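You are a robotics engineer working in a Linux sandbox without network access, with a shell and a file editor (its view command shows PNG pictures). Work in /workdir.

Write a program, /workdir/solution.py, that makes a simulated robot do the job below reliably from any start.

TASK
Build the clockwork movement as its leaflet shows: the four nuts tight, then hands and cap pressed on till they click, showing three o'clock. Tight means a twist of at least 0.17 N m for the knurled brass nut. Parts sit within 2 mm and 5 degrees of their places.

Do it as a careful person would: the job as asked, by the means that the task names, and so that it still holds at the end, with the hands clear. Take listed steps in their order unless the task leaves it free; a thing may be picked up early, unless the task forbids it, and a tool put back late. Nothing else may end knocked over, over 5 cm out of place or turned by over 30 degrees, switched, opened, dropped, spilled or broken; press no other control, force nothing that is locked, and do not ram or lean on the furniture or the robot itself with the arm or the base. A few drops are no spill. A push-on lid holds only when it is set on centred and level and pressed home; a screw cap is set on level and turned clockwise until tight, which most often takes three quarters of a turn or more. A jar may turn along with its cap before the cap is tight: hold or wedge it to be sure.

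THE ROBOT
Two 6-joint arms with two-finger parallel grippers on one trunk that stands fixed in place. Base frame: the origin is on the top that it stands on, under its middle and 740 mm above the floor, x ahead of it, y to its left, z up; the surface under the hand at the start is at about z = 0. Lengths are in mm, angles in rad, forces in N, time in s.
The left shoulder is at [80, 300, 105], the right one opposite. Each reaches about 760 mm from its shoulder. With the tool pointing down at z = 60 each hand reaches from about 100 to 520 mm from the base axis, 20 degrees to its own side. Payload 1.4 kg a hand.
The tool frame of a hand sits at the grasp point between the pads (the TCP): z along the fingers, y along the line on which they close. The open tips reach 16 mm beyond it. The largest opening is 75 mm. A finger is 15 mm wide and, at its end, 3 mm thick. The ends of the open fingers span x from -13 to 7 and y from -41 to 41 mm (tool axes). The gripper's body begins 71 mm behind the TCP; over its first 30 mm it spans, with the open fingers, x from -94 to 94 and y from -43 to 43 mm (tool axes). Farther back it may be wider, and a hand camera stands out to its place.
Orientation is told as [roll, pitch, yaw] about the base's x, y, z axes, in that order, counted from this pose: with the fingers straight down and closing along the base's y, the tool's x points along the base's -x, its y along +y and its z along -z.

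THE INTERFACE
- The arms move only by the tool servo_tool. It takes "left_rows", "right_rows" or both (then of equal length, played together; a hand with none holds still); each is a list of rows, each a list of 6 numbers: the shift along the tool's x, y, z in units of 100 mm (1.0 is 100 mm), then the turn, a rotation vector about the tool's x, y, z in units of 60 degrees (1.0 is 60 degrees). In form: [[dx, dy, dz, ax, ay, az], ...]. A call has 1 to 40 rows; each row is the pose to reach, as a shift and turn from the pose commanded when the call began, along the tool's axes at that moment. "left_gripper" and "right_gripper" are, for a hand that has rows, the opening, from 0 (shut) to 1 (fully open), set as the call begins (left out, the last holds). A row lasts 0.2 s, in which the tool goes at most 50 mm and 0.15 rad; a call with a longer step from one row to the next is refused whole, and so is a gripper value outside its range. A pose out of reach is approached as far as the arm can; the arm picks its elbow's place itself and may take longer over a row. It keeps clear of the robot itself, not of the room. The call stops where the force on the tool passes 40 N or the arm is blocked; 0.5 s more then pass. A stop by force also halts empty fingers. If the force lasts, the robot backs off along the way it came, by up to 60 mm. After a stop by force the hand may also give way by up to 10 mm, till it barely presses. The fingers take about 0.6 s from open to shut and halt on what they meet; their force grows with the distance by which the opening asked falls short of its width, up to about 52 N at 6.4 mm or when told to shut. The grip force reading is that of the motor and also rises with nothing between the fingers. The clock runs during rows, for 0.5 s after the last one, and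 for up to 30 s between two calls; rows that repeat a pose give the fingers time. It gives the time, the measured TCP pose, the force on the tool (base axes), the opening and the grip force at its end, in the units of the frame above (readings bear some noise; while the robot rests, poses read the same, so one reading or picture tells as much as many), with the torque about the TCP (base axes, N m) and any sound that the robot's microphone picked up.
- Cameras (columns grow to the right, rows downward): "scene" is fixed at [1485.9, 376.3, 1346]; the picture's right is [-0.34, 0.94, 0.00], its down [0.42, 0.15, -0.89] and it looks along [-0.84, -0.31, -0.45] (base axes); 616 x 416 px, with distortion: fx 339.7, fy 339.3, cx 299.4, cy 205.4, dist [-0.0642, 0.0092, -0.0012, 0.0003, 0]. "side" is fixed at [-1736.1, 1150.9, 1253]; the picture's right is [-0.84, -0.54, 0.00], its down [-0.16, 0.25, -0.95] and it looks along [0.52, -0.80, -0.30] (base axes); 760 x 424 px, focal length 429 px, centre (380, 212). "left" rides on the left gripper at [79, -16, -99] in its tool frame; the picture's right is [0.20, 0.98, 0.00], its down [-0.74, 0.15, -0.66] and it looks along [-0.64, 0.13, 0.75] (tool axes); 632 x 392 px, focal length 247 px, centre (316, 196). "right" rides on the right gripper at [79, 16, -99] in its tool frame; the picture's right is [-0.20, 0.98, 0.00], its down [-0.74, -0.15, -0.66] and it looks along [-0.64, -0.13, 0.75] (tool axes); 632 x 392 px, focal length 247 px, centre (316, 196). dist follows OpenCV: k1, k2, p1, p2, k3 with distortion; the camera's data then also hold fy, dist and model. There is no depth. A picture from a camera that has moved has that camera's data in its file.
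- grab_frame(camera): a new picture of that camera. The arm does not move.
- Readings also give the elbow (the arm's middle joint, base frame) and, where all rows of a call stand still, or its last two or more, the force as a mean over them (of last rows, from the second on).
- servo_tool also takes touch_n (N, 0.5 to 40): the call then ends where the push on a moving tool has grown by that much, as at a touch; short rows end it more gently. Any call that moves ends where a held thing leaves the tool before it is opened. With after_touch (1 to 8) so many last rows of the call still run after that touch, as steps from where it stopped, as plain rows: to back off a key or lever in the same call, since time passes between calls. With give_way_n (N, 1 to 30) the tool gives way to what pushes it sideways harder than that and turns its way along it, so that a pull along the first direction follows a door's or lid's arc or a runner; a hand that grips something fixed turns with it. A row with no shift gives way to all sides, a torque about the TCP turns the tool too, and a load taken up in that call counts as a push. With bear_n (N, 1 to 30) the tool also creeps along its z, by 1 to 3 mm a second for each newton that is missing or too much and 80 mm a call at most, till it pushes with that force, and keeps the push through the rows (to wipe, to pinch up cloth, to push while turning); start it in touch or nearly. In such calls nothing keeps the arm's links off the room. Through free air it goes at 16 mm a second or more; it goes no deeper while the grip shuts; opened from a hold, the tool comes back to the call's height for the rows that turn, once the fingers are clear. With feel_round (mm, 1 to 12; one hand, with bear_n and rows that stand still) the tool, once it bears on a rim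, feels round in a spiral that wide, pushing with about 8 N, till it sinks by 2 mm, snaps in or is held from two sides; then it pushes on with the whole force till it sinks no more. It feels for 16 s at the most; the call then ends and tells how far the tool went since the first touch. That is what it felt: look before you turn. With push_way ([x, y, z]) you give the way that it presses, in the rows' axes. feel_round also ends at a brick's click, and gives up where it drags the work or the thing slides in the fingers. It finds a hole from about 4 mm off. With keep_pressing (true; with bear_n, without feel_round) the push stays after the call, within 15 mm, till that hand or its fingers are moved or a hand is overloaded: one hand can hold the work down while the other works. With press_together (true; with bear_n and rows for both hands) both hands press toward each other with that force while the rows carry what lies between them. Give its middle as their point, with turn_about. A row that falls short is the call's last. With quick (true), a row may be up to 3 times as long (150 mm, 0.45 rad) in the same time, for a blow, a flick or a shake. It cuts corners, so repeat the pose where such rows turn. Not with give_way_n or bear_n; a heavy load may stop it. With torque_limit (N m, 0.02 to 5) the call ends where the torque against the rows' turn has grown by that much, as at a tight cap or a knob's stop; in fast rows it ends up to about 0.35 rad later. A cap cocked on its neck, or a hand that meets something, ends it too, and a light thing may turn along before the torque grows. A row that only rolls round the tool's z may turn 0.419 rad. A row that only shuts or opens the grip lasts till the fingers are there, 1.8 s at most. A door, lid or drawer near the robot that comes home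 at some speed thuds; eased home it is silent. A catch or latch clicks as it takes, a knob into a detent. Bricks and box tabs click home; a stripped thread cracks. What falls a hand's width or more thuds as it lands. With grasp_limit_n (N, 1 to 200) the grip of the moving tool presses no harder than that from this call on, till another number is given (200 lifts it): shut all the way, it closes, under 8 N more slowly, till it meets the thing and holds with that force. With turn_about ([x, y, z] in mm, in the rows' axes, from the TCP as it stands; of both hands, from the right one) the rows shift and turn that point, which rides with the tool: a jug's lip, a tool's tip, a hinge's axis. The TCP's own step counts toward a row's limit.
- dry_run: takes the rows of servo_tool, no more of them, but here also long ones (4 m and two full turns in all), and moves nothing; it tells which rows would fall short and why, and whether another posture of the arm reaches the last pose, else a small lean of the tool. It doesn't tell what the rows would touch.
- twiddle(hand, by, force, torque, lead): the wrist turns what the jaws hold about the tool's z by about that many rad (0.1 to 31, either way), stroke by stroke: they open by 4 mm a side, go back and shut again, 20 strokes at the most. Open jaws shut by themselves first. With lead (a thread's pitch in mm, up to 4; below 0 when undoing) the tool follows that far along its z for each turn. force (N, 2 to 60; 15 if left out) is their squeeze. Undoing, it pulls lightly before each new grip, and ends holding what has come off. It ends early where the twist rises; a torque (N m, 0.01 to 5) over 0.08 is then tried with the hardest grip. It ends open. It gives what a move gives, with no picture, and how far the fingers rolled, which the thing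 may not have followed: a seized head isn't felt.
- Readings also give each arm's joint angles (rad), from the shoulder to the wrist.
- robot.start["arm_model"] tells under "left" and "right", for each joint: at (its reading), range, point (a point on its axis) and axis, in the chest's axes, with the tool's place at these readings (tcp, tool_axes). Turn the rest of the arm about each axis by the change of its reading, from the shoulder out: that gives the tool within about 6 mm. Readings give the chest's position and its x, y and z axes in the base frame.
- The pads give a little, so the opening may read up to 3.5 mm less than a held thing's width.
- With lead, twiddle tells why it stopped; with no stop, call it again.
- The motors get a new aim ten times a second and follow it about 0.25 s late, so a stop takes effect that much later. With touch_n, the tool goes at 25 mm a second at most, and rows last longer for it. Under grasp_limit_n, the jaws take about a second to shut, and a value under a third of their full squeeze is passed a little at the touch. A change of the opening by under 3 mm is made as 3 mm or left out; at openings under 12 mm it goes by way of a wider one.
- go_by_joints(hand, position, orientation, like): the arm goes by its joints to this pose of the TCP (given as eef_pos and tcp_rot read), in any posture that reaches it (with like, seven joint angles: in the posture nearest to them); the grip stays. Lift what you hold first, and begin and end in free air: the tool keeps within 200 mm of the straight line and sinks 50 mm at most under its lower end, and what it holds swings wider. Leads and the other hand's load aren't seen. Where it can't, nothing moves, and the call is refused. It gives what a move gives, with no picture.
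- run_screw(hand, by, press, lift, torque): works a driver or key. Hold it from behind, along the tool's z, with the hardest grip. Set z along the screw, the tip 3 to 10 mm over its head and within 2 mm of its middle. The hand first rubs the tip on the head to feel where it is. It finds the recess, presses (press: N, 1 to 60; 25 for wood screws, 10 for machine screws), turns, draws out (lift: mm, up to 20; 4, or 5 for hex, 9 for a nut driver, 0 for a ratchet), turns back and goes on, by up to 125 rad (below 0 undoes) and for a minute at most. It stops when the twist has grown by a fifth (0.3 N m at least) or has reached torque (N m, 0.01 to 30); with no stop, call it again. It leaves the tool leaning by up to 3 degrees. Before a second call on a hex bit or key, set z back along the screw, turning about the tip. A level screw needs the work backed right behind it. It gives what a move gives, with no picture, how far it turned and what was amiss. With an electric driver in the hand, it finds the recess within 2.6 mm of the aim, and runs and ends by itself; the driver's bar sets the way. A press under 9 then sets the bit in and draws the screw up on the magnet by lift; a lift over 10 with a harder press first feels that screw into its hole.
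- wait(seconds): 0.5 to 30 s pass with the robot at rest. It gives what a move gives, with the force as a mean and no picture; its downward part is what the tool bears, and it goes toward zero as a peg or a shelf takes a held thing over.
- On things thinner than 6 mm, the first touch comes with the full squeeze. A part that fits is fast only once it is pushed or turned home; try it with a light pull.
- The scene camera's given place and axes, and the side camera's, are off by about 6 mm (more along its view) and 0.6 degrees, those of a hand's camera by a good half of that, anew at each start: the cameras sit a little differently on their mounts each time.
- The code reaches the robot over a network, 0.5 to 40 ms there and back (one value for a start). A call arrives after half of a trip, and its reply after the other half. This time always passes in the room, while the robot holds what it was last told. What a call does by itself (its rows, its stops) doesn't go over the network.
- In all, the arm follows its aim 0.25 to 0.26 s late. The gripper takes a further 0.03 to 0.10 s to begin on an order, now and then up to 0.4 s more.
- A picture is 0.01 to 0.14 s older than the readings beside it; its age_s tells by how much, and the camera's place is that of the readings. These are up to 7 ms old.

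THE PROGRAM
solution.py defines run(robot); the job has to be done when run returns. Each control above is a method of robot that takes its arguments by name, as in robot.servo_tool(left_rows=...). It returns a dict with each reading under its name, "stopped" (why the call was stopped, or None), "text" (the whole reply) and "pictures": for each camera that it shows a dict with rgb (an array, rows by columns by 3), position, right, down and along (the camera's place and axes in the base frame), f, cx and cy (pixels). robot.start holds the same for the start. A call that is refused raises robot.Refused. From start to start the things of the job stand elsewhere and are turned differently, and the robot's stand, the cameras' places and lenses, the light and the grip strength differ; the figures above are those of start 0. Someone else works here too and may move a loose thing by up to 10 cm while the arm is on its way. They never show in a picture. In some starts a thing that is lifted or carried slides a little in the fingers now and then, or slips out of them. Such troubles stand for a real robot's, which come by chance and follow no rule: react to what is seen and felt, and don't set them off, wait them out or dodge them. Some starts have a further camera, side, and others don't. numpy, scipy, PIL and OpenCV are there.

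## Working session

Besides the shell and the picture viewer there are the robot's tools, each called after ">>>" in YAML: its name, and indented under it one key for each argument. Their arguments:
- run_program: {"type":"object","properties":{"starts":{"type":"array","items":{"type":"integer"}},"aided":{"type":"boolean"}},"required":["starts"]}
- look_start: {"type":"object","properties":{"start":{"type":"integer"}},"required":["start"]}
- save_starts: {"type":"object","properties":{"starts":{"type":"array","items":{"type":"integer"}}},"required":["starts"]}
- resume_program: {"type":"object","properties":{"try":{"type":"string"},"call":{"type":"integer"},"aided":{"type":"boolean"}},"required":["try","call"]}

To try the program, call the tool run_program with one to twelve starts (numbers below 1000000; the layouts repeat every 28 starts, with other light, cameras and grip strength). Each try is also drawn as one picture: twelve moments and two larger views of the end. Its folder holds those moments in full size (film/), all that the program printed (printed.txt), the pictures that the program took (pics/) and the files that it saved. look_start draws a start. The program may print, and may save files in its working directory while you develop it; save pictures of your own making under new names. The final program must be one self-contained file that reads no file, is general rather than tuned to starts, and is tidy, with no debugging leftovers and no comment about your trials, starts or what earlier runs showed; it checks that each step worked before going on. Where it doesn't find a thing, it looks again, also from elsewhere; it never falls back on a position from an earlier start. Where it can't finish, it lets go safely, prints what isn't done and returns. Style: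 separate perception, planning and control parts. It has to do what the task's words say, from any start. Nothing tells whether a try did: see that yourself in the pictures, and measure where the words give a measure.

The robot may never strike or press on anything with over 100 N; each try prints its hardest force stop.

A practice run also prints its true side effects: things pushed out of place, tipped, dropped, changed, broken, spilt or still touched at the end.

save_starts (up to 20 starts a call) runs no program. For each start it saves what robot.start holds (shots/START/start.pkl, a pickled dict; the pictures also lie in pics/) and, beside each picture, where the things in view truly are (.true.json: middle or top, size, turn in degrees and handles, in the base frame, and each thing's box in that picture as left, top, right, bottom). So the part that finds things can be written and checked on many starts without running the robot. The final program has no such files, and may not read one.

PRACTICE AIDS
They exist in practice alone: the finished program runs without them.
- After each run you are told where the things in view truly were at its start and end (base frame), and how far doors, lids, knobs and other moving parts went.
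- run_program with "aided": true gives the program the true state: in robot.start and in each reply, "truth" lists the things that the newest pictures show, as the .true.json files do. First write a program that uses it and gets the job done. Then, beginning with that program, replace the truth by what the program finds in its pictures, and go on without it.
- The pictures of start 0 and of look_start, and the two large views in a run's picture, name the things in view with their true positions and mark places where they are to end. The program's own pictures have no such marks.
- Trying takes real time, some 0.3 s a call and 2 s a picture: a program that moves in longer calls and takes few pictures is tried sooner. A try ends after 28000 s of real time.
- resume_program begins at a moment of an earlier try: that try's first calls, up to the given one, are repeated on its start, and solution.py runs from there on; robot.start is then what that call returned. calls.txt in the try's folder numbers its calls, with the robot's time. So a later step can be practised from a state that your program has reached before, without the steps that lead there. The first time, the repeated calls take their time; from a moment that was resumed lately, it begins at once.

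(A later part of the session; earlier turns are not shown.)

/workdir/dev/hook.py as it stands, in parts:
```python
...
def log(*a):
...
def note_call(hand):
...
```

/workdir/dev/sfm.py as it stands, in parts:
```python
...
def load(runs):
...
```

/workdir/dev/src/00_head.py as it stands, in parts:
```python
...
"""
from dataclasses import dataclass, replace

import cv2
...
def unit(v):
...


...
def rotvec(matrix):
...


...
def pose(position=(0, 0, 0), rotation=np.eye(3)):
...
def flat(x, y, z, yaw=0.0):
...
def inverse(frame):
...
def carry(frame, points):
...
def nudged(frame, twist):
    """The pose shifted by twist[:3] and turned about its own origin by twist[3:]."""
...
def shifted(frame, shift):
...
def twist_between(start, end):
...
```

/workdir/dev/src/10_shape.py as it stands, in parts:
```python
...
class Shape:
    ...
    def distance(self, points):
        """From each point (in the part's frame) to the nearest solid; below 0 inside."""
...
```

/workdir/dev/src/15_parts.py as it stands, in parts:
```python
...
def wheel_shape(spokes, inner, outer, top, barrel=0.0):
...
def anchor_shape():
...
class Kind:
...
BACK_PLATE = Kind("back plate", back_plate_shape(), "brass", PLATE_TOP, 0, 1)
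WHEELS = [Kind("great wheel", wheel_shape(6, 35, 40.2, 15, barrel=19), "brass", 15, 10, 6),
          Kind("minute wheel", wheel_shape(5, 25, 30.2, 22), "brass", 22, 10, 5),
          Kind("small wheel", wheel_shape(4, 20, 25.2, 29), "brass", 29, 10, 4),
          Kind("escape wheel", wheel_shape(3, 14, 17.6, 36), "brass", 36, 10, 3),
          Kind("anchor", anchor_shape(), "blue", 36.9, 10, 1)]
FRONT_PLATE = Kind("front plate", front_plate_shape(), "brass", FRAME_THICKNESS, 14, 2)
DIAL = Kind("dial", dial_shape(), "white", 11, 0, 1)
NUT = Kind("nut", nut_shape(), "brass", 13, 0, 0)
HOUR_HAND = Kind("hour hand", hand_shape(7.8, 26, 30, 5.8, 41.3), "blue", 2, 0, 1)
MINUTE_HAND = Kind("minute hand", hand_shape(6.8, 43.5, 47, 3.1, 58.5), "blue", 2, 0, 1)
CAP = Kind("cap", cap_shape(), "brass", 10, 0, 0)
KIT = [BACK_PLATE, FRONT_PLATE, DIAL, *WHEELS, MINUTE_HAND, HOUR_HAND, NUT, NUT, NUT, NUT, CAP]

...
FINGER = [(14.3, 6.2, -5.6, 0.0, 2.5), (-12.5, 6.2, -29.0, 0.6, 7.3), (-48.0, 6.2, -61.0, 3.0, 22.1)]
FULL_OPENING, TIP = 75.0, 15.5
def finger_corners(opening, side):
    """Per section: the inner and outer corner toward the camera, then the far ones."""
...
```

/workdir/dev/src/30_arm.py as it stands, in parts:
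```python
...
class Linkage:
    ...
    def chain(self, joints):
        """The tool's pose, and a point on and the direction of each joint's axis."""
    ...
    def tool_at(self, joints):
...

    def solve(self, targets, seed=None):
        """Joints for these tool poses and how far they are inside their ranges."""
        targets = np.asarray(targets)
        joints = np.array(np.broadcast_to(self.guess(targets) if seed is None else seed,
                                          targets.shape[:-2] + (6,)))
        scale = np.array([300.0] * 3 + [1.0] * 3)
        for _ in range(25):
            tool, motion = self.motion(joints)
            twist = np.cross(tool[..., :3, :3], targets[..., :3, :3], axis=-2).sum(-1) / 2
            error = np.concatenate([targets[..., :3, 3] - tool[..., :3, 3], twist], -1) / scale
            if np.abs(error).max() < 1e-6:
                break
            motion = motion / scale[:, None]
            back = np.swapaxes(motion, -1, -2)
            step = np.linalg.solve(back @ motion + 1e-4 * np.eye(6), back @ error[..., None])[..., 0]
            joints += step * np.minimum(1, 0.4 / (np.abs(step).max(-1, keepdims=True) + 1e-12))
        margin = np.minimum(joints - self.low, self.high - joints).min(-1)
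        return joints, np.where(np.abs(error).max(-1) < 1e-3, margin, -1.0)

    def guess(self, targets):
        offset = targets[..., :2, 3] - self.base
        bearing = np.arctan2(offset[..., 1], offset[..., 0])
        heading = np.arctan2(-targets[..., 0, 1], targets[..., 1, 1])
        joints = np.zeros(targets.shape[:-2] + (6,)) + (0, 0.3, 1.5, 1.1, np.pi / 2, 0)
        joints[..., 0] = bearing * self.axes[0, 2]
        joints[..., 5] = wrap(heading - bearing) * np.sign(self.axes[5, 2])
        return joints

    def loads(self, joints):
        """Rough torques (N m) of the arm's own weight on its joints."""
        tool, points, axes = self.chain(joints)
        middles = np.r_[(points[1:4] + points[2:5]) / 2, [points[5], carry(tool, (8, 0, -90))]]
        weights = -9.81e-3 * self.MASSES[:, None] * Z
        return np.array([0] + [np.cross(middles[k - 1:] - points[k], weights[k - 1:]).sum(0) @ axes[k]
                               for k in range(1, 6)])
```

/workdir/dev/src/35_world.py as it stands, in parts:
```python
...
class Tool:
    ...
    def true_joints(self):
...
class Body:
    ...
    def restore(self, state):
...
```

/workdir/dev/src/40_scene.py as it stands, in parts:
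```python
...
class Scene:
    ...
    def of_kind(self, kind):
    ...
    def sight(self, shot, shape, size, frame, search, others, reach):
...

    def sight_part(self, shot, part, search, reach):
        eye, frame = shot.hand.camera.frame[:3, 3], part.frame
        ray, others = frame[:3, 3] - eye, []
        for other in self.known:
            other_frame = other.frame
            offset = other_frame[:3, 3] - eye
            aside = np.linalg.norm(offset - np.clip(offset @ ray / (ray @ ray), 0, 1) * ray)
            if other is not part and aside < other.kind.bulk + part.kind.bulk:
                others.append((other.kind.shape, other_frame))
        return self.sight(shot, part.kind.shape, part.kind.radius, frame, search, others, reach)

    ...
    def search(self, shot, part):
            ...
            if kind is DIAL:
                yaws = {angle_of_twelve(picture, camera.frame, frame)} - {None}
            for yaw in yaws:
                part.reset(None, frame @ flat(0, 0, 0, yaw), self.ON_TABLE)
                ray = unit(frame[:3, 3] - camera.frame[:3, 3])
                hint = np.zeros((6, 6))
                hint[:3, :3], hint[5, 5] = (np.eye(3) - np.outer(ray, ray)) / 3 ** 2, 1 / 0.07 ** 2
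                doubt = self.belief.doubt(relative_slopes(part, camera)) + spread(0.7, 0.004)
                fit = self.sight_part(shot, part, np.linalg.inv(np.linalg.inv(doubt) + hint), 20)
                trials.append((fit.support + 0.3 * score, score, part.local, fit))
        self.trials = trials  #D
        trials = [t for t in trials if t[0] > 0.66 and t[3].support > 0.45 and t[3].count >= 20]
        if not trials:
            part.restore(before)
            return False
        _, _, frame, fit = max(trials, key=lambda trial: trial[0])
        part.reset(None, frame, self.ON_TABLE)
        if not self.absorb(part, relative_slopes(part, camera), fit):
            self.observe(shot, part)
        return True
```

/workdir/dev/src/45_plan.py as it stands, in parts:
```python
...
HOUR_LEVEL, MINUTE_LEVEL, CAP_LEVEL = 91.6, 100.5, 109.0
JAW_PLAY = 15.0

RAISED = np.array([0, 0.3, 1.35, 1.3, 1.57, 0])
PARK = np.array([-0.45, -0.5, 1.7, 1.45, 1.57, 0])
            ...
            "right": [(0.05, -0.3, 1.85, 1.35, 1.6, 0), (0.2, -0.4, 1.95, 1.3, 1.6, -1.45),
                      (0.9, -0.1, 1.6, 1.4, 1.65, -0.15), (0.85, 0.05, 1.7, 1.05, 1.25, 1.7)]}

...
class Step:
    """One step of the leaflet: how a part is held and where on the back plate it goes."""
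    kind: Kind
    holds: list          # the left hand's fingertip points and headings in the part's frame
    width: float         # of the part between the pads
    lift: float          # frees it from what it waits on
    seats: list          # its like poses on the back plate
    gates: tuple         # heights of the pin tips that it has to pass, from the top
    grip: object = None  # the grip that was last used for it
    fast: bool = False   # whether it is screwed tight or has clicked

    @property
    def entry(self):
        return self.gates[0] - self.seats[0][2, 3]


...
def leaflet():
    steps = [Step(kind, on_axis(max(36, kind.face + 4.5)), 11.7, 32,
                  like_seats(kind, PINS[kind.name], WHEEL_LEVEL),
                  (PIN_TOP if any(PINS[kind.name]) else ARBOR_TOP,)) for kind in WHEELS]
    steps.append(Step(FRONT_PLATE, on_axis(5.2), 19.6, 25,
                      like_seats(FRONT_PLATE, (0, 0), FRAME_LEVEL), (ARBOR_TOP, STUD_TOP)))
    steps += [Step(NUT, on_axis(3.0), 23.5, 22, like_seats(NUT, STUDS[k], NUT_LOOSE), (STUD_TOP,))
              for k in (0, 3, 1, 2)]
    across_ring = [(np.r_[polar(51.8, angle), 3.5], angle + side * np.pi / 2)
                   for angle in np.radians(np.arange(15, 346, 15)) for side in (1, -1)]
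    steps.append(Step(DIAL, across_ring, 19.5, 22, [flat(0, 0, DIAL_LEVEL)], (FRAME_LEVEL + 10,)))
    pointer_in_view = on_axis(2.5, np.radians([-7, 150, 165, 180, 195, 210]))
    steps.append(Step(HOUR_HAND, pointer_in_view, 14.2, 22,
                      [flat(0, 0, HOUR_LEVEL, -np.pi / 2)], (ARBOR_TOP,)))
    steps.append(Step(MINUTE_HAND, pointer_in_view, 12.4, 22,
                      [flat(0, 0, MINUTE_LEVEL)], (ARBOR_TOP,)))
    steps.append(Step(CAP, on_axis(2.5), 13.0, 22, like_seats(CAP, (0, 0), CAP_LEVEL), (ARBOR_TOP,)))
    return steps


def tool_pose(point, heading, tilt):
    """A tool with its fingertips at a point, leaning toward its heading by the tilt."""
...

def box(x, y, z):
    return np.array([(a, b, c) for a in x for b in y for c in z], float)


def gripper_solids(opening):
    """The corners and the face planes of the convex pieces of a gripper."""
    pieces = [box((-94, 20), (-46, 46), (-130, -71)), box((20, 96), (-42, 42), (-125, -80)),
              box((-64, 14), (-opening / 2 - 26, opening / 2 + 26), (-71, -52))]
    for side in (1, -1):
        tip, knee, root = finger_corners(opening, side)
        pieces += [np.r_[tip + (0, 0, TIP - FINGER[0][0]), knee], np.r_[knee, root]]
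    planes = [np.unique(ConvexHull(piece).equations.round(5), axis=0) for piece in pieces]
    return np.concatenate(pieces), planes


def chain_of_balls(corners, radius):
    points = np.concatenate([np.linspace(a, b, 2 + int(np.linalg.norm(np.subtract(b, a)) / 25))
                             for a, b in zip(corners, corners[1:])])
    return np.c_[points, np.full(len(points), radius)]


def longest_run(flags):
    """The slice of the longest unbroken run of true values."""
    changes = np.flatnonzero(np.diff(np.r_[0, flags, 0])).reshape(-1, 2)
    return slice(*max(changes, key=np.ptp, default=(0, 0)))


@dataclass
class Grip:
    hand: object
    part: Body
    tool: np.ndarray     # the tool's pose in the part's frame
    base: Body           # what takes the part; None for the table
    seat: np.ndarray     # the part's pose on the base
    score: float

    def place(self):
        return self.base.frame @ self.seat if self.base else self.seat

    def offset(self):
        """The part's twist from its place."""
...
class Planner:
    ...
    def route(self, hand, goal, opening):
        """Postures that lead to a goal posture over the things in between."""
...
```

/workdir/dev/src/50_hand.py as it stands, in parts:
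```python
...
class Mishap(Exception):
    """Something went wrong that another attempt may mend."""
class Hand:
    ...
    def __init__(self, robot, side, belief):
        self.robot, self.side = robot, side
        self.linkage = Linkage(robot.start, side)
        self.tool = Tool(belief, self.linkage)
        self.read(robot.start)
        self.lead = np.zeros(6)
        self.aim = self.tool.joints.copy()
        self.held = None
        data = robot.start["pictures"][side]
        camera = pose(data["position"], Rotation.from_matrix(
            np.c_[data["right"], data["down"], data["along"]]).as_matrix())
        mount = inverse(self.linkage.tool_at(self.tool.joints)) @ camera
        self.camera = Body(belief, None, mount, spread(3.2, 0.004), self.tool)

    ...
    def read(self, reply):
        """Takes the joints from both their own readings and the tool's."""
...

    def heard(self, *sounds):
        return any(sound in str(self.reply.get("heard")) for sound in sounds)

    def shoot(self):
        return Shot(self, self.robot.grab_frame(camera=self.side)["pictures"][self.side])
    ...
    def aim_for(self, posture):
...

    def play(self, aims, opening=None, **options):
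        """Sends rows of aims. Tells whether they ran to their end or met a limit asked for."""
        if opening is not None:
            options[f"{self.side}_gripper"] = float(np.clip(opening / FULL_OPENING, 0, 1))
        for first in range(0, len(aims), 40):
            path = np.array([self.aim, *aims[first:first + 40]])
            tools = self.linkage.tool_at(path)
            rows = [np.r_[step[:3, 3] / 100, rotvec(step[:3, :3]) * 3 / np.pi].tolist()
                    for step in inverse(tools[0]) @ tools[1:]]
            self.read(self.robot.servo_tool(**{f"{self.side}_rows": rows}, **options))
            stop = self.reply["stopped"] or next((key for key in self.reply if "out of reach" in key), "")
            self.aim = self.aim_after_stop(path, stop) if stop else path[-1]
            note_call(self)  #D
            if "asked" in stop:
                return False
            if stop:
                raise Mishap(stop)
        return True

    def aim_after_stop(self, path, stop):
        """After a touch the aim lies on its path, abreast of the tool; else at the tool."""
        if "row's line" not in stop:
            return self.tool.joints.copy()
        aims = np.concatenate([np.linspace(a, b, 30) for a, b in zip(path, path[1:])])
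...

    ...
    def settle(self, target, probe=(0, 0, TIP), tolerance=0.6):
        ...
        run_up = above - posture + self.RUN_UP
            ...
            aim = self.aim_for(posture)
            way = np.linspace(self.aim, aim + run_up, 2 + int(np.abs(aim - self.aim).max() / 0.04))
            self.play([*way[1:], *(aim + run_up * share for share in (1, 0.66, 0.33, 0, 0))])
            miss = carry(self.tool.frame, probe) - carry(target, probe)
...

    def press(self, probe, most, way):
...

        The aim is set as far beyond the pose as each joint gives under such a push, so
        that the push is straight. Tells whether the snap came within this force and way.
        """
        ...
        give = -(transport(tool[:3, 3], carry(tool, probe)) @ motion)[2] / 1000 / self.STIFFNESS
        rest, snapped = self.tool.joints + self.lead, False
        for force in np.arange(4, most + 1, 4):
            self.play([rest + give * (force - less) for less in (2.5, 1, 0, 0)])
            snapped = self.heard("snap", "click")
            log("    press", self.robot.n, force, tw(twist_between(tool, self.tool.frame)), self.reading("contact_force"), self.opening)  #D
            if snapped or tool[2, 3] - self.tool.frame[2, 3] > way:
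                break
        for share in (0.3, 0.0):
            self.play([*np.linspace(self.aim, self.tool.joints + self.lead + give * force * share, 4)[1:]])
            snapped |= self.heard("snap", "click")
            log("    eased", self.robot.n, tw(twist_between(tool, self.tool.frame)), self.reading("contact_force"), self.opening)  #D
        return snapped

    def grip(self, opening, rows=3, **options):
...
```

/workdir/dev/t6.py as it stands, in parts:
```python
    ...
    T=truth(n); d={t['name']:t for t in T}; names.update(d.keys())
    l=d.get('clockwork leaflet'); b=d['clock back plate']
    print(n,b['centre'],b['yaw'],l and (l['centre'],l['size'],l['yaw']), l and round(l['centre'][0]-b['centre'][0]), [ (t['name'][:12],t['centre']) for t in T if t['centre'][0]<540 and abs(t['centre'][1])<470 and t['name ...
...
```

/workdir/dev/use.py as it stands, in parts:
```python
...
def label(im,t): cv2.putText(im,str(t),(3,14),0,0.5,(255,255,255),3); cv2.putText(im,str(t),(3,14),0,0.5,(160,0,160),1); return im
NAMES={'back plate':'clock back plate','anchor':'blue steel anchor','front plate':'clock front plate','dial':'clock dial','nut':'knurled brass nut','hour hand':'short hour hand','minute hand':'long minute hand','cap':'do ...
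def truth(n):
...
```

```bash
cd /workdir/dev; grep -n "def truth" -A8 use.py; python - <<'P'
from use import *
import json,glob
for n in range(28):
    T={}
    for f in glob.glob('../shots/%d/pics/*.true.json'%n):
        d=json.load(open(f)); d=d['things'] if isinstance(d,dict) else d
        for t in d: T[t['name']]=t
    p=T.get('clock back plate'); l=T.get('clockwork leaflet')
    if p and l: print(n,p['centre'][:2],p['yaw'],'|',l['centre'],l['size'],l['yaw'],l['tilt'],l['foot_top_z'],'rel',np.subtract(l['centre'],p['centre'])[:2], [k for k in T if not any(w in k for w in ('clock','wheel','nut','hand','cap','anchor','peg','plate','wick','candle'))])
P
ls ../runs/023_start108/film | head -20
```

```text
26:def truth(n):
27-    T={}
28-    for f in glob.glob('/workdir/shots/%d/pics/*.true.json'%(n%28)):
29-        for t in json.load(open(f))['things']: T[(t['name'],tuple(t['centre']))]=t
30-    return list(T.values())
0 [326.0, 107.0] -92.0 | [574.0, 95.0, 133.0] [420.0, 193.0, 265.0] -90.0 0 [0.0, 265.0] rel [248. -12.] []
1 [269.0, 108.0] -86.0 | [574.0, 95.0, 133.0] [420.0, 193.0, 265.0] -90.0 0 [0.0, 265.0] rel [305. -13.] []
2 [292.0, 96.0] -92.0 | [574.0, 95.0, 133.0] [420.0, 193.0, 265.0] -90.0 0 [0.0, 265.0] rel [282.  -1.] []
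3 [318.0, 111.0] -86.0 | [574.0, 95.0, 133.0] [420.0, 193.0, 265.0] -90.0 0 [0.0, 265.0] rel [256. -16.] []
5 [286.0, 105.0] -89.0 | [574.0, 95.0, 133.0] [420.0, 193.0, 265.0] -90.0 0 [0.0, 265.0] rel [288. -10.] []
6 [309.0, 106.0] -84.0 | [574.0, 95.0, 133.0] [420.0, 193.0, 265.0] -90.0 0 [0.0, 265.0] rel [265. -11.] []
7 [309.0, 116.0] -90.0 | [574.0, 95.0, 133.0] [420.0, 193.0, 265.0] -90.0 0 [0.0, 265.0] rel [265. -21.] []
9 [331.0, 113.0] -90.0 | [574.0, 95.0, 133.0] [420.0, 193.0, 265.0] -90.0 0 [0.0, 265.0] rel [243. -18.] []
10 [293.0, 101.0] -88.0 | [574.0, 95.0, 133.0] [420.0, 193.0, 265.0] -90.0 0 [0.0, 265.0] rel [281.  -6.] []
11 [324.0, 102.0] -83.0 | [574.0, 95.0, 133.0] [420.0, 193.0, 265.0] -90.0 0 [0.0, 265.0] rel [250.  -7.] []
12 [378.0, 61.0] -92.0 | [624.0, 45.0, 133.0] [420.0, 193.0, 265.0] -90.0 0 [0.0, 265.0] rel [246. -16.] []
13 [295.0, 90.0] -90.0 | [574.0, 95.0, 133.0] [420.0, 193.0, 265.0] -90.0 0 [0.0, 265.0] rel [279.   5.] []
14 [293.0, 112.0] -85.0 | [574.0, 95.0, 133.0] [420.0, 193.0, 265.0] -90.0 0 [0.0, 265.0] rel [281. -17.] []
15 [332.0, 114.0] -92.0 | [624.0, 95.0, 133.0] [420.0, 193.0, 265.0] -90.0 0 [0.0, 265.0] rel [292. -19.] []
16 [312.0, 108.0] -88.0 | [574.0, 95.0, 133.0] [420.0, 193.0, 265.0] -90.0 0 [0.0, 265.0] rel [262. -13.] []
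17 [340.0, 105.0] -84.0 | [574.0, 95.0, 133.0] [420.0, 193.0, 265.0] -90.0 0 [0.0, 265.0] rel [234. -10.] []
18 [291.0, 105.0] -82.0 | [574.0, 95.0, 133.0] [420.0, 193.0, 265.0] -90.0 0 [0.0, 265.0] rel [283. -10.] []
19 [326.0, 59.0] -94.0 | [624.0, 45.0, 133.0] [420.0, 193.0, 265.0] -90.0 0 [0.0, 265.0] rel [298. -14.] []
20 [341.0, 105.0] -85.0 | [574.0, 95.0, 133.0] [420.0, 193.0, 265.0] -90.0 0 [0.0, 265.0] rel [233. -10.] []
21 [273.0, 108.0] -85.0 | [574.0, 95.0, 133.0] [420.0, 193.0, 265.0] -90.0 0 [0.0, 265.0] rel [301. -13.] []
22 [302.0, 105.0] -81.0 | [574.0, 95.0, 133.0] [420.0, 193.0, 265.0] -90.0 0 [0.0, 265.0] rel [272. -10.] []
23 [384.0, 70.0] -89.0 | [624.0, 45.0, 133.0] [420.0, 193.0, 265.0] -90.0 0 [0.0, 265.0] rel [240. -25.] []
25 [285.0, 101.0] -94.0 | [574.0, 95.0, 133.0] [420.0, 193.0, 265.0] -90.0 0 [0.0, 265.0] rel [289.  -6.] []
27 [322.0, 95.0] -91.0 | [574.0, 95.0, 133.0] [420.0, 193.0, 265.0] -90.0 0 [0.0, 265.0] rel [252.   0.] []
00_0s.png
01_42s.png
02_78s.png
03_117s.png
04_167s.png
05_240s.png
06_302s.png
07_431s.png
08_606s.png
09_755s.png
10_886s.png
11_1007s.png
```

View /workdir/runs/023_start108/film.png

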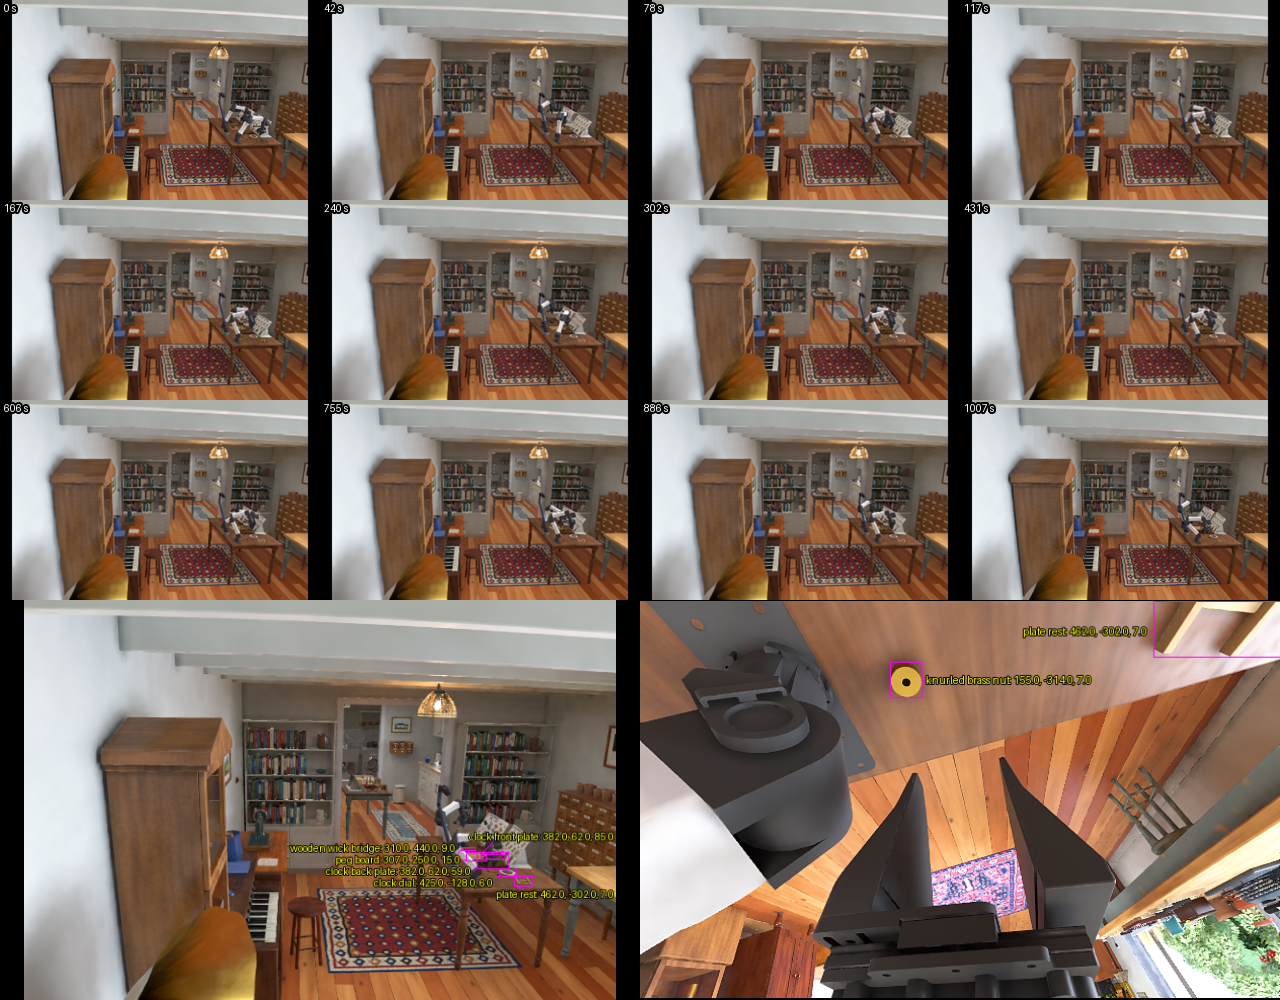

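```bash
cd /workdir/dev; cat t4.py; python - <<'P'
from use import *
for n in (0,12,20):
    for t in truth(n):
        if any(w in t['name'] for w in ('wick','candle','peg','rest','leaf')): print(n,t['name'],t['centre'],t['size'],t['yaw'])
P
```

```text
from t2 import *
import time
st0=pickle.load(open('../runs/009_start0/survey.pkl','rb'))[0]
def world(n):
    B=Belief(); H={s:Hand(Fake(st0),s,B) for s in ('left','right')}; S=Scene(B); T=truth(n)
    used=[]
    for p in S.parts:
        c=[t for t in T if t['name']==NAMES.get(p.kind.name,p.kind.name) and not any(t is u for u in used)]
        if not c: continue
        t=c[0]; used.append(t); yaw=np.radians(t['yaw']+90*(p.kind is not HOUR_HAND))
        off={'anchor':11,'dial':-4.3,'hour hand':-17.2,'minute hand':-25.9}.get(p.kind.name,0)
        p.reset(None,flat(*t['centre'][:2],p.kind.rest,yaw)@flat(off,0,0),np.zeros((6,6))); p.sightings=1
    return B,H,S
if __name__=='__main__':
  for n in map(int,sys.argv[1:]):
    B,H,S=world(n); P=Planner(S,list(H.values())); bp=S.plate; print(n,bp.frame[:2,3])
    for st in leaflet():
        t0=time.time(); parts=[p for p in S.of_kind(st.kind) if p.sightings and p.parent is None]
        g=P.choose_grip(st,parts); msg=''
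        if g: g.part.reset(bp,g.seat,np.zeros((6,6)))
        if st.kind is NUT:
            h,run,tilt=P.choose_stroke(g and g.part,carry(bp.frame,(*st.seats[0][:2,3],NUT_GRIP_LEVEL)),36); msg='stroke %s %.2f tilt %.2f'%(h.side,np.ptp(run),tilt)
        print('   ',st.kind.name,g and g.note,msg,'%.1fs'%(time.time()-t0))
0 plate rest [394.0, -245.0, 7.0] [132.0, 100.0, 14.0] -98.0
0 peg board [291.0, 306.0, 15.0] [170.0, 264.0, 30.0] -84.0
0 wick pin [411.0, 487.0, 66.0] [15.0, 15.0, 120.0] -90.0
0 wick pin block [410.0, 510.0, 20.0] [56.0, 100.0, 40.0] 0.0
0 wick pin [412.0, 535.0, 66.0] [15.0, 15.0, 120.0] -90.0
0 wooden wick bridge [260.0, 490.0, 9.0] [152.0, 16.0, 18.0] -4.0
0 clockwork leaflet [574.0, 95.0, 133.0] [420.0, 193.0, 265.0] -90.0
0 candle mould foot [265.0, 635.0, 13.0] [150.0, 80.0, 26.0] -90.0
12 plate rest [448.0, -302.0, 7.0] [132.0, 100.0, 14.0] -91.0
12 peg board [301.0, 285.0, 15.0] [170.0, 264.0, 30.0] -102.0
12 wick pin [461.0, 437.0, 66.0] [15.0, 15.0, 120.0] -90.0
12 wooden wick bridge [310.0, 440.0, 9.0] [152.0, 16.0, 18.0] -4.0
12 wick pin block [460.0, 460.0, 20.0] [56.0, 100.0, 40.0] 0.0
12 wick pin [462.0, 485.0, 66.0] [15.0, 15.0, 120.0] -90.0
12 candle mould foot [315.0, 585.0, 13.0] [150.0, 80.0, 26.0] -90.0
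12 clockwork leaflet [624.0, 45.0, 133.0] [420.0, 193.0, 265.0] -90.0
20 plate rest [397.0, -259.0, 7.0] [132.0, 100.0, 14.0] -102.0
20 peg board [269.0, 331.0, 15.0] [170.0, 264.0, 30.0] -81.0
20 wick pin [411.0, 487.0, 66.0] [15.0, 15.0, 120.0] -90.0
20 wick pin block [410.0, 510.0, 20.0] [56.0, 100.0, 40.0] 0.0
20 wick pin [412.0, 535.0, 66.0] [15.0, 15.0, 120.0] -90.0
20 wooden wick bridge [260.0, 490.0, 9.0] [152.0, 16.0, 18.0] -4.0
20 clockwork leaflet [574.0, 95.0, 133.0] [420.0, 193.0, 265.0] -90.0
20 candle mould foot [265.0, 635.0, 13.0] [150.0, 80.0, 26.0] -90.0
```

```bash
cd /workdir/dev; rm -rf src_old2; cp -r src src_old2; python - <<'P'
import re
def sub(path, old, new, cnt=1):
    s=open(path).read(); assert s.count(old)>=1, (path, old); open(path,'w').write(s.replace(old,new,cnt))
sub('src/00_head.py','from dataclasses import dataclass, replace\n','from dataclasses import dataclass, field, replace\nfrom functools import lru_cache\nfrom itertools import islice\n')
sub('src/30_arm.py','''    def solve(self, targets, seed=None):
        """Joints for these tool poses and how far they are inside their ranges."""''','''    def solve(self, targets, seed=None, bias=0.0):
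        """Joints for these tool poses and how far, biased or not, they are inside their ranges."""''')
sub('src/30_arm.py','''        margin = np.minimum(joints - self.low, self.high - joints).min(-1)
''','''        margin = np.minimum(joints - self.low + np.minimum(bias, 0),
                            self.high - joints - np.maximum(bias, 0)).min(-1)
''')
s=open('src/45_plan.py').read()
head=s[:s.index('def box(x, y, z):')]
head=head.replace('''                      (0.9, -0.1, 1.6, 1.4, 1.65, -0.15), (0.85, 0.05, 1.7, 1.05, 1.25, 1.7)]}''','''                      (-0.25, -0.6, 2.2, 1.0, 1.1, 1.05), (0.9, -0.1, 1.6, 1.4, 1.65, -0.15),
                      (0.55, -0.1, 1.8, 1.4, 1.2, 1.5), (0.85, 0.05, 1.7, 1.05, 1.25, 1.7)]}''')
head=head.replace('''    fast: bool = False   # whether it is screwed tight or has clicked
''','''    fast: bool = False   # whether it is screwed tight or has clicked
    tried: list = field(default_factory=list)    # hands and poses with which it was reached for
''')
head=head.replace('JAW_PLAY = 15.0\n','JAW_PLAY = 15.0\nPRESSED, AIMED = (HOUR_HAND, MINUTE_HAND, CAP), (ANCHOR, HOUR_HAND, MINUTE_HAND)\n')
tail='''def box(x, y, z):
    return np.array([(a, b, c) for a in x for b in y for c in z], float)


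@lru_cache
def gripper_solids(side, opening):
    """The corners and the face planes of the convex pieces of a gripper and its camera."""
    pieces = [box((-94, 20), (-46, 46), (-130, -71)),
              box((20, 98), (-40, 4) if side == "left" else (-4, 40), (-124, -82)),
              box((-64, 14), (-opening / 2 - 26, opening / 2 + 26), (-71, -52))]
    for finger in (1, -1):
        tip, knee, root = finger_corners(opening, finger)
        pieces += [np.r_[tip + (0, 0, TIP - FINGER[0][0]), knee], np.r_[knee, root]]
    planes = [np.unique(ConvexHull(piece).equations.round(5), axis=0) for piece in pieces]
    return np.concatenate(pieces), planes


def clearance(hand, tools, opening, obstacles):
    """How far a gripper at these poses, with what it holds, keeps off some balls."""
    corners, planes = gripper_solids(hand.side, round(opening))
    gaps = []
    for tool in tools:
        points = carry(inverse(tool), obstacles[:, :3])
        near = np.linalg.norm(points - (0, 0, -60), axis=1) < 150 + obstacles[:, 3]
        gap = 50.0
        for faces in planes:
            outside = (points[near] @ faces[:, :3].T + faces[:, 3]).max(1) - obstacles[near, 3]
            gap = outside.min(initial=gap)
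        if hand.held:
            kind, points = hand.held.kind, carry(inverse(hand.held.local), points)
            near = np.linalg.norm(points, axis=1) < kind.bulk + 25 + obstacles[:, 3]
            gap = (kind.shape.distance(points[near]) - obstacles[near, 3]).min(initial=gap)
        gaps.append(min(gap, carry(tool, corners)[:, 2].min() + 10))
    return np.array(gaps)


def chain_of_balls(corners, radius):
    points = np.concatenate([np.linspace(a, b, 2 + int(np.linalg.norm(np.subtract(b, a)) / 25))
                             for a, b in zip(corners, corners[1:])])
    return np.c_[points, np.full(len(points), radius)]


def longest_run(flags):
    """The slice of the longest unbroken run of true values."""
    changes = np.flatnonzero(np.diff(np.r_[0, flags, 0])).reshape(-1, 2)
    return slice(*max(changes, key=np.ptp, default=(0, 0)))


def between(postures, pace):
    """Postures along straight lines in the joints, at most this far apart."""
    return np.concatenate([np.linspace(a, b, 2 + int(np.abs(b - a).max() / pace))[1:]
                           for a, b in zip(postures, postures[1:])])


def raised(hand, joints, height):
    """A posture with the tool so much higher, leaning outward as little as it can."""
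    tool = hand.linkage.tool_at(joints)
    outward = np.r_[unit(tool[:2, 3] - hand.linkage.base), 0]
    postures, margins = hand.solve([nudged(tool, np.r_[Z * height, np.cross(outward, Z) * lean])
                                    for lean in np.arange(0, 0.9, 0.07)], joints)
    return postures[np.argmax(np.minimum(margins, 0.04))]


def halfway(hand, start, end):
    """A posture between two others, with the tool on the straight line between theirs."""
    middle = (start + end) / 2
    tools = hand.linkage.tool_at([start, end, middle])
    posture, margin = hand.solve(pose(tools[:2, :3, 3].mean(0), tools[2, :3, :3]), middle)
    return posture if margin > 0.02 else middle


@dataclass
class Grip:
    hand: object
    part: Body
    tool: np.ndarray     # the tool's pose in the part's frame
    base: Body           # what takes the part; None for the table
    seat: np.ndarray     # the part's pose on the base
    score: float
    origin: np.ndarray   # where the part waited

    def place(self):
        return self.base.frame @ self.seat if self.base else self.seat

    def offset(self):
        """The part's twist from its place."""
        return twist_between(self.place(), self.part.frame)

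    def over_place(self, height, yaw=0.0):
        """The tool's pose that holds the part so high over its place, and so turned."""
        return self.place() @ flat(0, 0, height, yaw) @ inverse(self.part.local)


class Planner:
    """Finds tool poses and routes that the arms reach and that keep off other things."""

    def __init__(self, scene, hands):
        self.scene, self.hands = scene, hands
        self.fixtures = [chain_of_balls([(0, 0, 0), (0, 0, 25)], 55),
                         chain_of_balls([(0, 0, 50), (-30, 0, 400)], 32)]
        for x, y in (hand.linkage.base for hand in hands):
            self.fixtures += [chain_of_balls([(x, y, 0), (x, y, 65)], 38), [(x, y, 105, 57)],
                              chain_of_balls([(x + 28, y - 92, 0), (x + 28, y + 92, 0)], 9)]

    def fence_off_leaflet(self):
        """The leaflet leans somewhere behind the kit, so the arms stay out of there."""
        points = np.concatenate([carry(part.frame, part.kind.skin) for part in self.scene.known])
        middle = self.scene.plate.frame[1, 3]
        foot = points[np.abs(points[:, 1] - middle) < 240, 0].max() + 20
        self.fixtures += [chain_of_balls([(foot + 22, y, 0), (foot + 142, y, 265)], 20)
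                          for y in middle + np.arange(-225, 226, 25)]

    def obstacles(self, hand, without=()):
        """Balls (x, y, z, radius) that stand for the parts and the rest of the robot."""
        balls = [np.c_[carry(part.frame, part.kind.balls[:, :3]), part.kind.balls[:, 3]]
                 for part in self.scene.known if part not in without]
        for other in self.hands:
            if other is not hand:
                tool, joints, _ = other.linkage.chain(PARK)
                balls.append(chain_of_balls([*joints[1:], tool[:3, 3]], 45))
                balls.append(chain_of_balls(carry(tool, [(-70, 0, -95), (70, 0, -95)]), 45))
        return np.concatenate(self.fixtures + balls)

    def routes(self, hand, goal, opening):
        """Lists of postures that lead to a goal past the things in between, the best first."""
        linkage, start = hand.linkage, hand.tool.true_joints()
        obstacles = self.obstacles(hand, [hand.held])
        ends = linkage.tool_at([start, goal])
        end_gaps = clearance(hand, ends, opening, obstacles)
        ups = [[end] + [raised(hand, end, height) for height in (20, 45, 75, 115)]
               for end in (start, goal)]
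        tight = []
        for a, b, straight in sorted(np.ndindex(5, 5, 2), key=sum):
            middle = [halfway(hand, ups[0][a], ups[1][b])] * straight
            corners = [ups[0][a], *middle, ups[1][b], goal]
            tools, wanted = linkage.tool_at(between([start, *corners], 0.04)), 18.0
            for end, gap in zip(ends, end_gaps):
                aside = np.linalg.norm(tools[:, :2, 3] - end[:2, 3], axis=1)
                aside += 60 * np.linalg.norm(tools[:, :3, :3] - end[:3, :3], axis=(1, 2))
                wanted = np.minimum(wanted, gap - 2 + 0.2 * aside)
            spare = (clearance(hand, tools, opening, obstacles) - wanted).min()
            self.spare = spare  #D
            if spare >= 0:
                yield corners
            else:
                tight.append((spare, corners))
        tight.sort(key=lambda route: -route[0])
        self.spare = tight[0][0] if tight else 0  #D
        yield from (corners for spare, corners in tight if spare > tight[0][0] - 4)

    def choose_grip(self, step, parts):
        """The best part, hand and grip for a step, or None.

        Where no grip suits both ends of the way, it is one that sets the part down
        on a free spot between the arms.
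        """
        def best(base, seats):
            grips = [self.best_grip(hand, part, step, base, seats)
                     for hand in self.hands for part in parts]
            return max(filter(None, grips), key=lambda grip: grip.score, default=None)

        direct = best(self.scene.plate, step.seats)
        if step.kind.rest or direct and direct.score > 7:
            return direct
        aside = best(None, self.free_spots(step.kind))
        return aside if aside and (not direct or aside.score > direct.score + 10) else direct

    def free_spots(self, kind):
        """Poses on the table, near its middle, where a part has room."""
        spots = np.array([(x, y, 4) for x in range(170, 340, 20) for y in range(-200, 20, 20)])
        for part in self.scene.known:
            room = part.kind.shape.distance(carry(inverse(part.frame), spots))
            spots = spots[room > kind.radius + 24]
        spots = spots[np.argsort(np.linalg.norm(spots[:, :2] - (230, -50), axis=1))]
        return [flat(x, y, 0, yaw) for x, y, _ in spots[:2] for yaw in np.arange(8) * np.pi / 4]

    def best_grip(self, hand, part, step, base, seats):
        mirror = 1 if hand.side == "left" else -1
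        grips = np.array([tool_pose(point * (1, mirror, 1), heading * mirror, tilt)
                          for point, heading in step.holds for tilt in np.arange(-3, 10) * 0.08])
        places = [base.frame @ seat if base else seat for seat in seats]
        entry, obstacles = step.entry + 11 if base else step.lift, self.obstacles(hand, [part])

        def ease(frame, height, wanted):
            tools = frame @ grips[wanted]
            joints, margin = hand.solve([tools, pose(Z * height) @ tools])
            result, margin = np.full(len(grips), -np.inf), margin.min(0)
            result[wanted] = np.where(margin > 0.02, 30 * np.minimum(margin, 0.14)
                                      - 0.8 * np.abs(joints[0, :, 5]), -np.inf)
            return result

        def room(frame, height, n):
            tools = [shifted(frame @ grips[n], Z * z) for z in np.linspace(0, height, 4)]
            gap = clearance(hand, tools, step.width + JAW_PLAY, obstacles).min()
            return min(gap, 9) + 3 * min(gap - 3, 0)

        taking = ease(part.frame, step.lift, np.ones(len(grips), bool))
        taking -= 9 * np.arccos(np.clip(-grips[:, 2, 2], -1, 1))
        for tool in (tool for other, tool in step.tried if other is hand):
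            change = np.abs(part.frame @ grips - tool)[:, :3]
            taking -= 14 * np.all(change < (0.1, 0.1, 0.1, 12), axis=(1, 2))
        if not seats or np.isinf(taking).all():
            return None
        bounds = np.array([taking + ease(place, entry, np.isfinite(taking)) for place in places])
        best, least, rooms = None, -np.inf, {}
        for k, n in zip(*np.unravel_index(np.argsort(-bounds, axis=None), bounds.shape)):
            if bounds[k, n] + 9 <= least:
                break
            if n not in rooms:
                rooms[n] = room(part.frame, step.lift, n)
            if bounds[k, n] + rooms[n] > least:
                score = bounds[k, n] + min(rooms[n], room(places[k], entry, n))
                if score > least:
                    best, least = Grip(hand, part, grips[n], base, seats[k], score, part.frame), score
                    best.note = "%s %s room %.1f tilt %.2f score %.1f" % (hand.side, "" if base else "ASIDE", score - bounds[k, n], (n % 13 - 3) * 0.08, score)  #D
        return best

    def choose_stroke(self, part, point, opening):
        """The hand that best works round a point from above, its headings and its tilt."""
        options = []
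        for hand in self.hands:
            offset = point[:2] - hand.linkage.base
            headings = np.arctan2(offset[1], offset[0]) + np.linspace(1.68, -1.68, 25)
            beneath = [part, self.scene.plate, *self.scene.of_kind(FRONT_PLATE)]
            obstacles = self.obstacles(hand, beneath)
            for tilt in np.arange(0, 0.6, 0.08):
                tools = np.array([tool_pose(point, heading, tilt) for heading in headings])
                free = hand.solve([tools, pose(Z * 10) @ tools])[1].min(0) > 0.03
                free &= clearance(hand, tools, opening, obstacles) > 4
                run = headings[longest_run(free)]
                options.append((len(run) - 14 * tilt, hand, run, tilt))
        return max(options, key=lambda option: option[0])[1:]
'''
open('src/45_plan.py','w').write(head+tail)
sub('src/15_parts.py','''          Kind("escape wheel", wheel_shape(3, 14, 17.6, 36), "brass", 36, 10, 3),
          Kind("anchor", anchor_shape(), "blue", 36.9, 10, 1)]
''','''          Kind("escape wheel", wheel_shape(3, 14, 17.6, 36), "brass", 36, 10, 3)]
ANCHOR = Kind("anchor", anchor_shape(), "blue", 36.9, 10, 1)
''')
sub('src/15_parts.py','KIT = [BACK_PLATE, FRONT_PLATE, DIAL, *WHEELS, MINUTE_HAND, HOUR_HAND, NUT, NUT, NUT, NUT, CAP]','''TRAIN, SMALL_PARTS = [*WHEELS, ANCHOR], [MINUTE_HAND, HOUR_HAND, NUT, NUT, NUT, NUT, CAP]
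KIT = [BACK_PLATE, FRONT_PLATE, DIAL, *TRAIN, *SMALL_PARTS]
LOOKALIKES = {HOUR_HAND: MINUTE_HAND, MINUTE_HAND: HOUR_HAND, CAP: NUT, NUT: CAP}''')
sub('src/45_plan.py','for kind in WHEELS]','for kind in TRAIN]')
# hand
sub('src/50_hand.py','''        self.held = None
        data''','''        self.held, self.snaps = None, 0
        data''')
sub('src/50_hand.py','''    def heard(self, *sounds):
        return any(sound in str(self.reply.get("heard")) for sound in sounds)

''','')
s=open('src/50_hand.py').read()
a=s.index('    def play(self'); b=s.index('    def aim_after_stop')
s=s[:a]+'''    def solve(self, targets, seed=None):
        """True joints for tool poses, and how far they and the aims keep inside their ranges."""
        return self.linkage.solve(targets, seed, self.aim - self.posture)

    def rows_for(self, aims):
        tools = self.linkage.tool_at([self.aim, *aims])
        return {f"{self.side}_rows": [np.r_[step[:3, 3] / 100, rotvec(step[:3, :3]) * 3 / np.pi].tolist()
                                      for step in inverse(tools[0]) @ tools[1:]]}

    def is_clear(self, postures):
        """Asks the robot whether the arm can go through these postures."""
        way = between([self.posture, *postures], 0.1)
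        aims = [self.aim_for(posture) for posture in way[::-1 - len(way) // 40][::-1]]
        reply = self.robot.dry_run(**self.rows_for(aims))
        if "fall short" in reply["text"]: log("    dry", reply["text"][-170:])  #D
        return not any("fall short" in key for key in reply)

    def play(self, aims, opening=None, **options):
        """Sends rows of aims. Tells whether they ran to their end or met a limit asked for."""
        if opening is not None:
            options[f"{self.side}_gripper"] = float(np.clip(opening / FULL_OPENING, 0, 1))
        rows = [self.aim]
        for aim in aims:
            step = twist_between(*self.linkage.tool_at([rows[-1], aim]))
            count = 1 + int(max(np.linalg.norm(step[:3]) / 45, np.linalg.norm(step[3:]) / 0.145))
            rows += [*np.linspace(rows[-1], aim, count + 1)[1:]]
        for first in range(1, len(rows), 40):
            path = np.array([self.aim, *rows[first:first + 40]])
            self.read(self.robot.servo_tool(**self.rows_for(path[1:]), **options))
            self.snaps += any(sound in str(self.reply.get("heard")) for sound in ("snap", "click"))
            stop = self.reply["stopped"] or next((key for key in self.reply if "of reach" in key), "")
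            self.aim = self.aim_after_stop(path, stop) if stop else path[-1]
            note_call(self)  #D
            if "asked" in stop:
                return False
            if stop:
                raise Mishap(stop)
        return True

'''+s[b:]
s=s.replace('''that the push is straight. Tells whether the snap came within this force and way.''','''that the push is straight. It ends at the snap, at the most force or after the way.''')
s=s.replace("rest, snapped = self.tool.joints + self.lead, False","rest, snaps = self.tool.joints + self.lead, self.snaps")
s=s.replace('''            snapped = self.heard("snap", "click")
''','').replace("if snapped or tool[2, 3]","if self.snaps > snaps or tool[2, 3]").replace('''            snapped |= self.heard("snap", "click")
''','').replace('''        return snapped
''','')
s=s.replace('''            self.play([*np.linspace(self.aim, self.tool.joints + self.lead + give * force * share, 4)[1:]])''','''            eased = self.tool.joints + self.lead + give * force * share
            self.play(np.linspace(self.aim, eased, 4)[1:])''')
s=s.replace('''            way = np.linspace(self.aim, aim + run_up, 2 + int(np.abs(aim - self.aim).max() / 0.04))
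            self.play([*way[1:], *(aim''','''            way = np.linspace(self.aim, aim + run_up, 2 + int(np.abs(aim - self.aim).max() / 0.04))
            self.play([*way[1:], *(aim''')
open('src/50_hand.py','w').write(s)
# scene: lookalikes
sub('src/40_scene.py','''    def sight_part(self, shot, part, search, reach):''','''    def sight_part(self, shot, part, search, reach, kind=None):''')
sub('src/40_scene.py','''        return self.sight(shot, part.kind.shape, part.kind.radius, frame, search, others, reach)''','''        kind = kind or part.kind
        return self.sight(shot, kind.shape, kind.radius, frame, search, others, reach)''')
sub('src/40_scene.py','''                fit = self.sight_part(shot, part, np.linalg.inv(np.linalg.inv(doubt) + hint), 20)
                trials.append((fit.support + 0.3 * score, score, part.local, fit))
        self.trials = trials  #D
        trials = [t for t in trials if t[0] > 0.66 and t[3].support > 0.45 and t[3].count >= 20]
        if not trials:
            part.restore(before)
            return False
        _, _, frame, fit = max(trials, key=lambda trial: trial[0])
''','''                search = np.linalg.inv(np.linalg.inv(doubt) + hint)
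                fit = self.sight_part(shot, part, search, 20)
                merit = fit.support + 0.3 * score
                if merit > 0.66 and fit.support > 0.45 and fit.count >= 20 and not (
                        kind in LOOKALIKES and fit.support
                        < self.sight_part(shot, part, search, 20, LOOKALIKES[kind]).support):
                    trials.append((merit, part.local, fit))
        self.trials = trials  #D
        if not trials:
            part.restore(before)
            return False
        _, frame, fit = max(trials, key=lambda trial: trial[0])
''')
P
grep -n "WHEELS" src/*.py *.py | cut -c1-140
```

```text
src/15_parts.py:156:WHEELS = [Kind("great wheel", wheel_shape(6, 35, 40.2, 15, barrel=19), "brass", 15, 10, 6),
src/15_parts.py:167:TRAIN, SMALL_PARTS = [*WHEELS, ANCHOR], [MINUTE_HAND, HOUR_HAND, NUT, NUT, NUT, NUT, CAP]
src/60_job.py:75:                kinds = [BACK_PLATE] + (WHEELS * (self.plate.sightings > 0) if hand.side == "left"
src/60_job.py:82:        side = "left" if parts[0].kind in (BACK_PLATE, *WHEELS) else "right"
t2.py:32:        look(sh,k+2,([BACK_PLATE]+WHEELS*bool(S.parts[0].sightings>1)) if s=='left' else big+KIT*(k>8))
x_job.py:37:                    self.look(hand, [BACK_PLATE] + WHEELS * (self.plate.sightings > 0) if side == 'left' else [BACK_PLATE, FRONT
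x_job.py:86:        log(k.name); hand = self.hands['left']; part = self.scene.of_kind(k)[0]; entry = (ARBOR_TOP if k is WHEELS[1] else PIN_T
```

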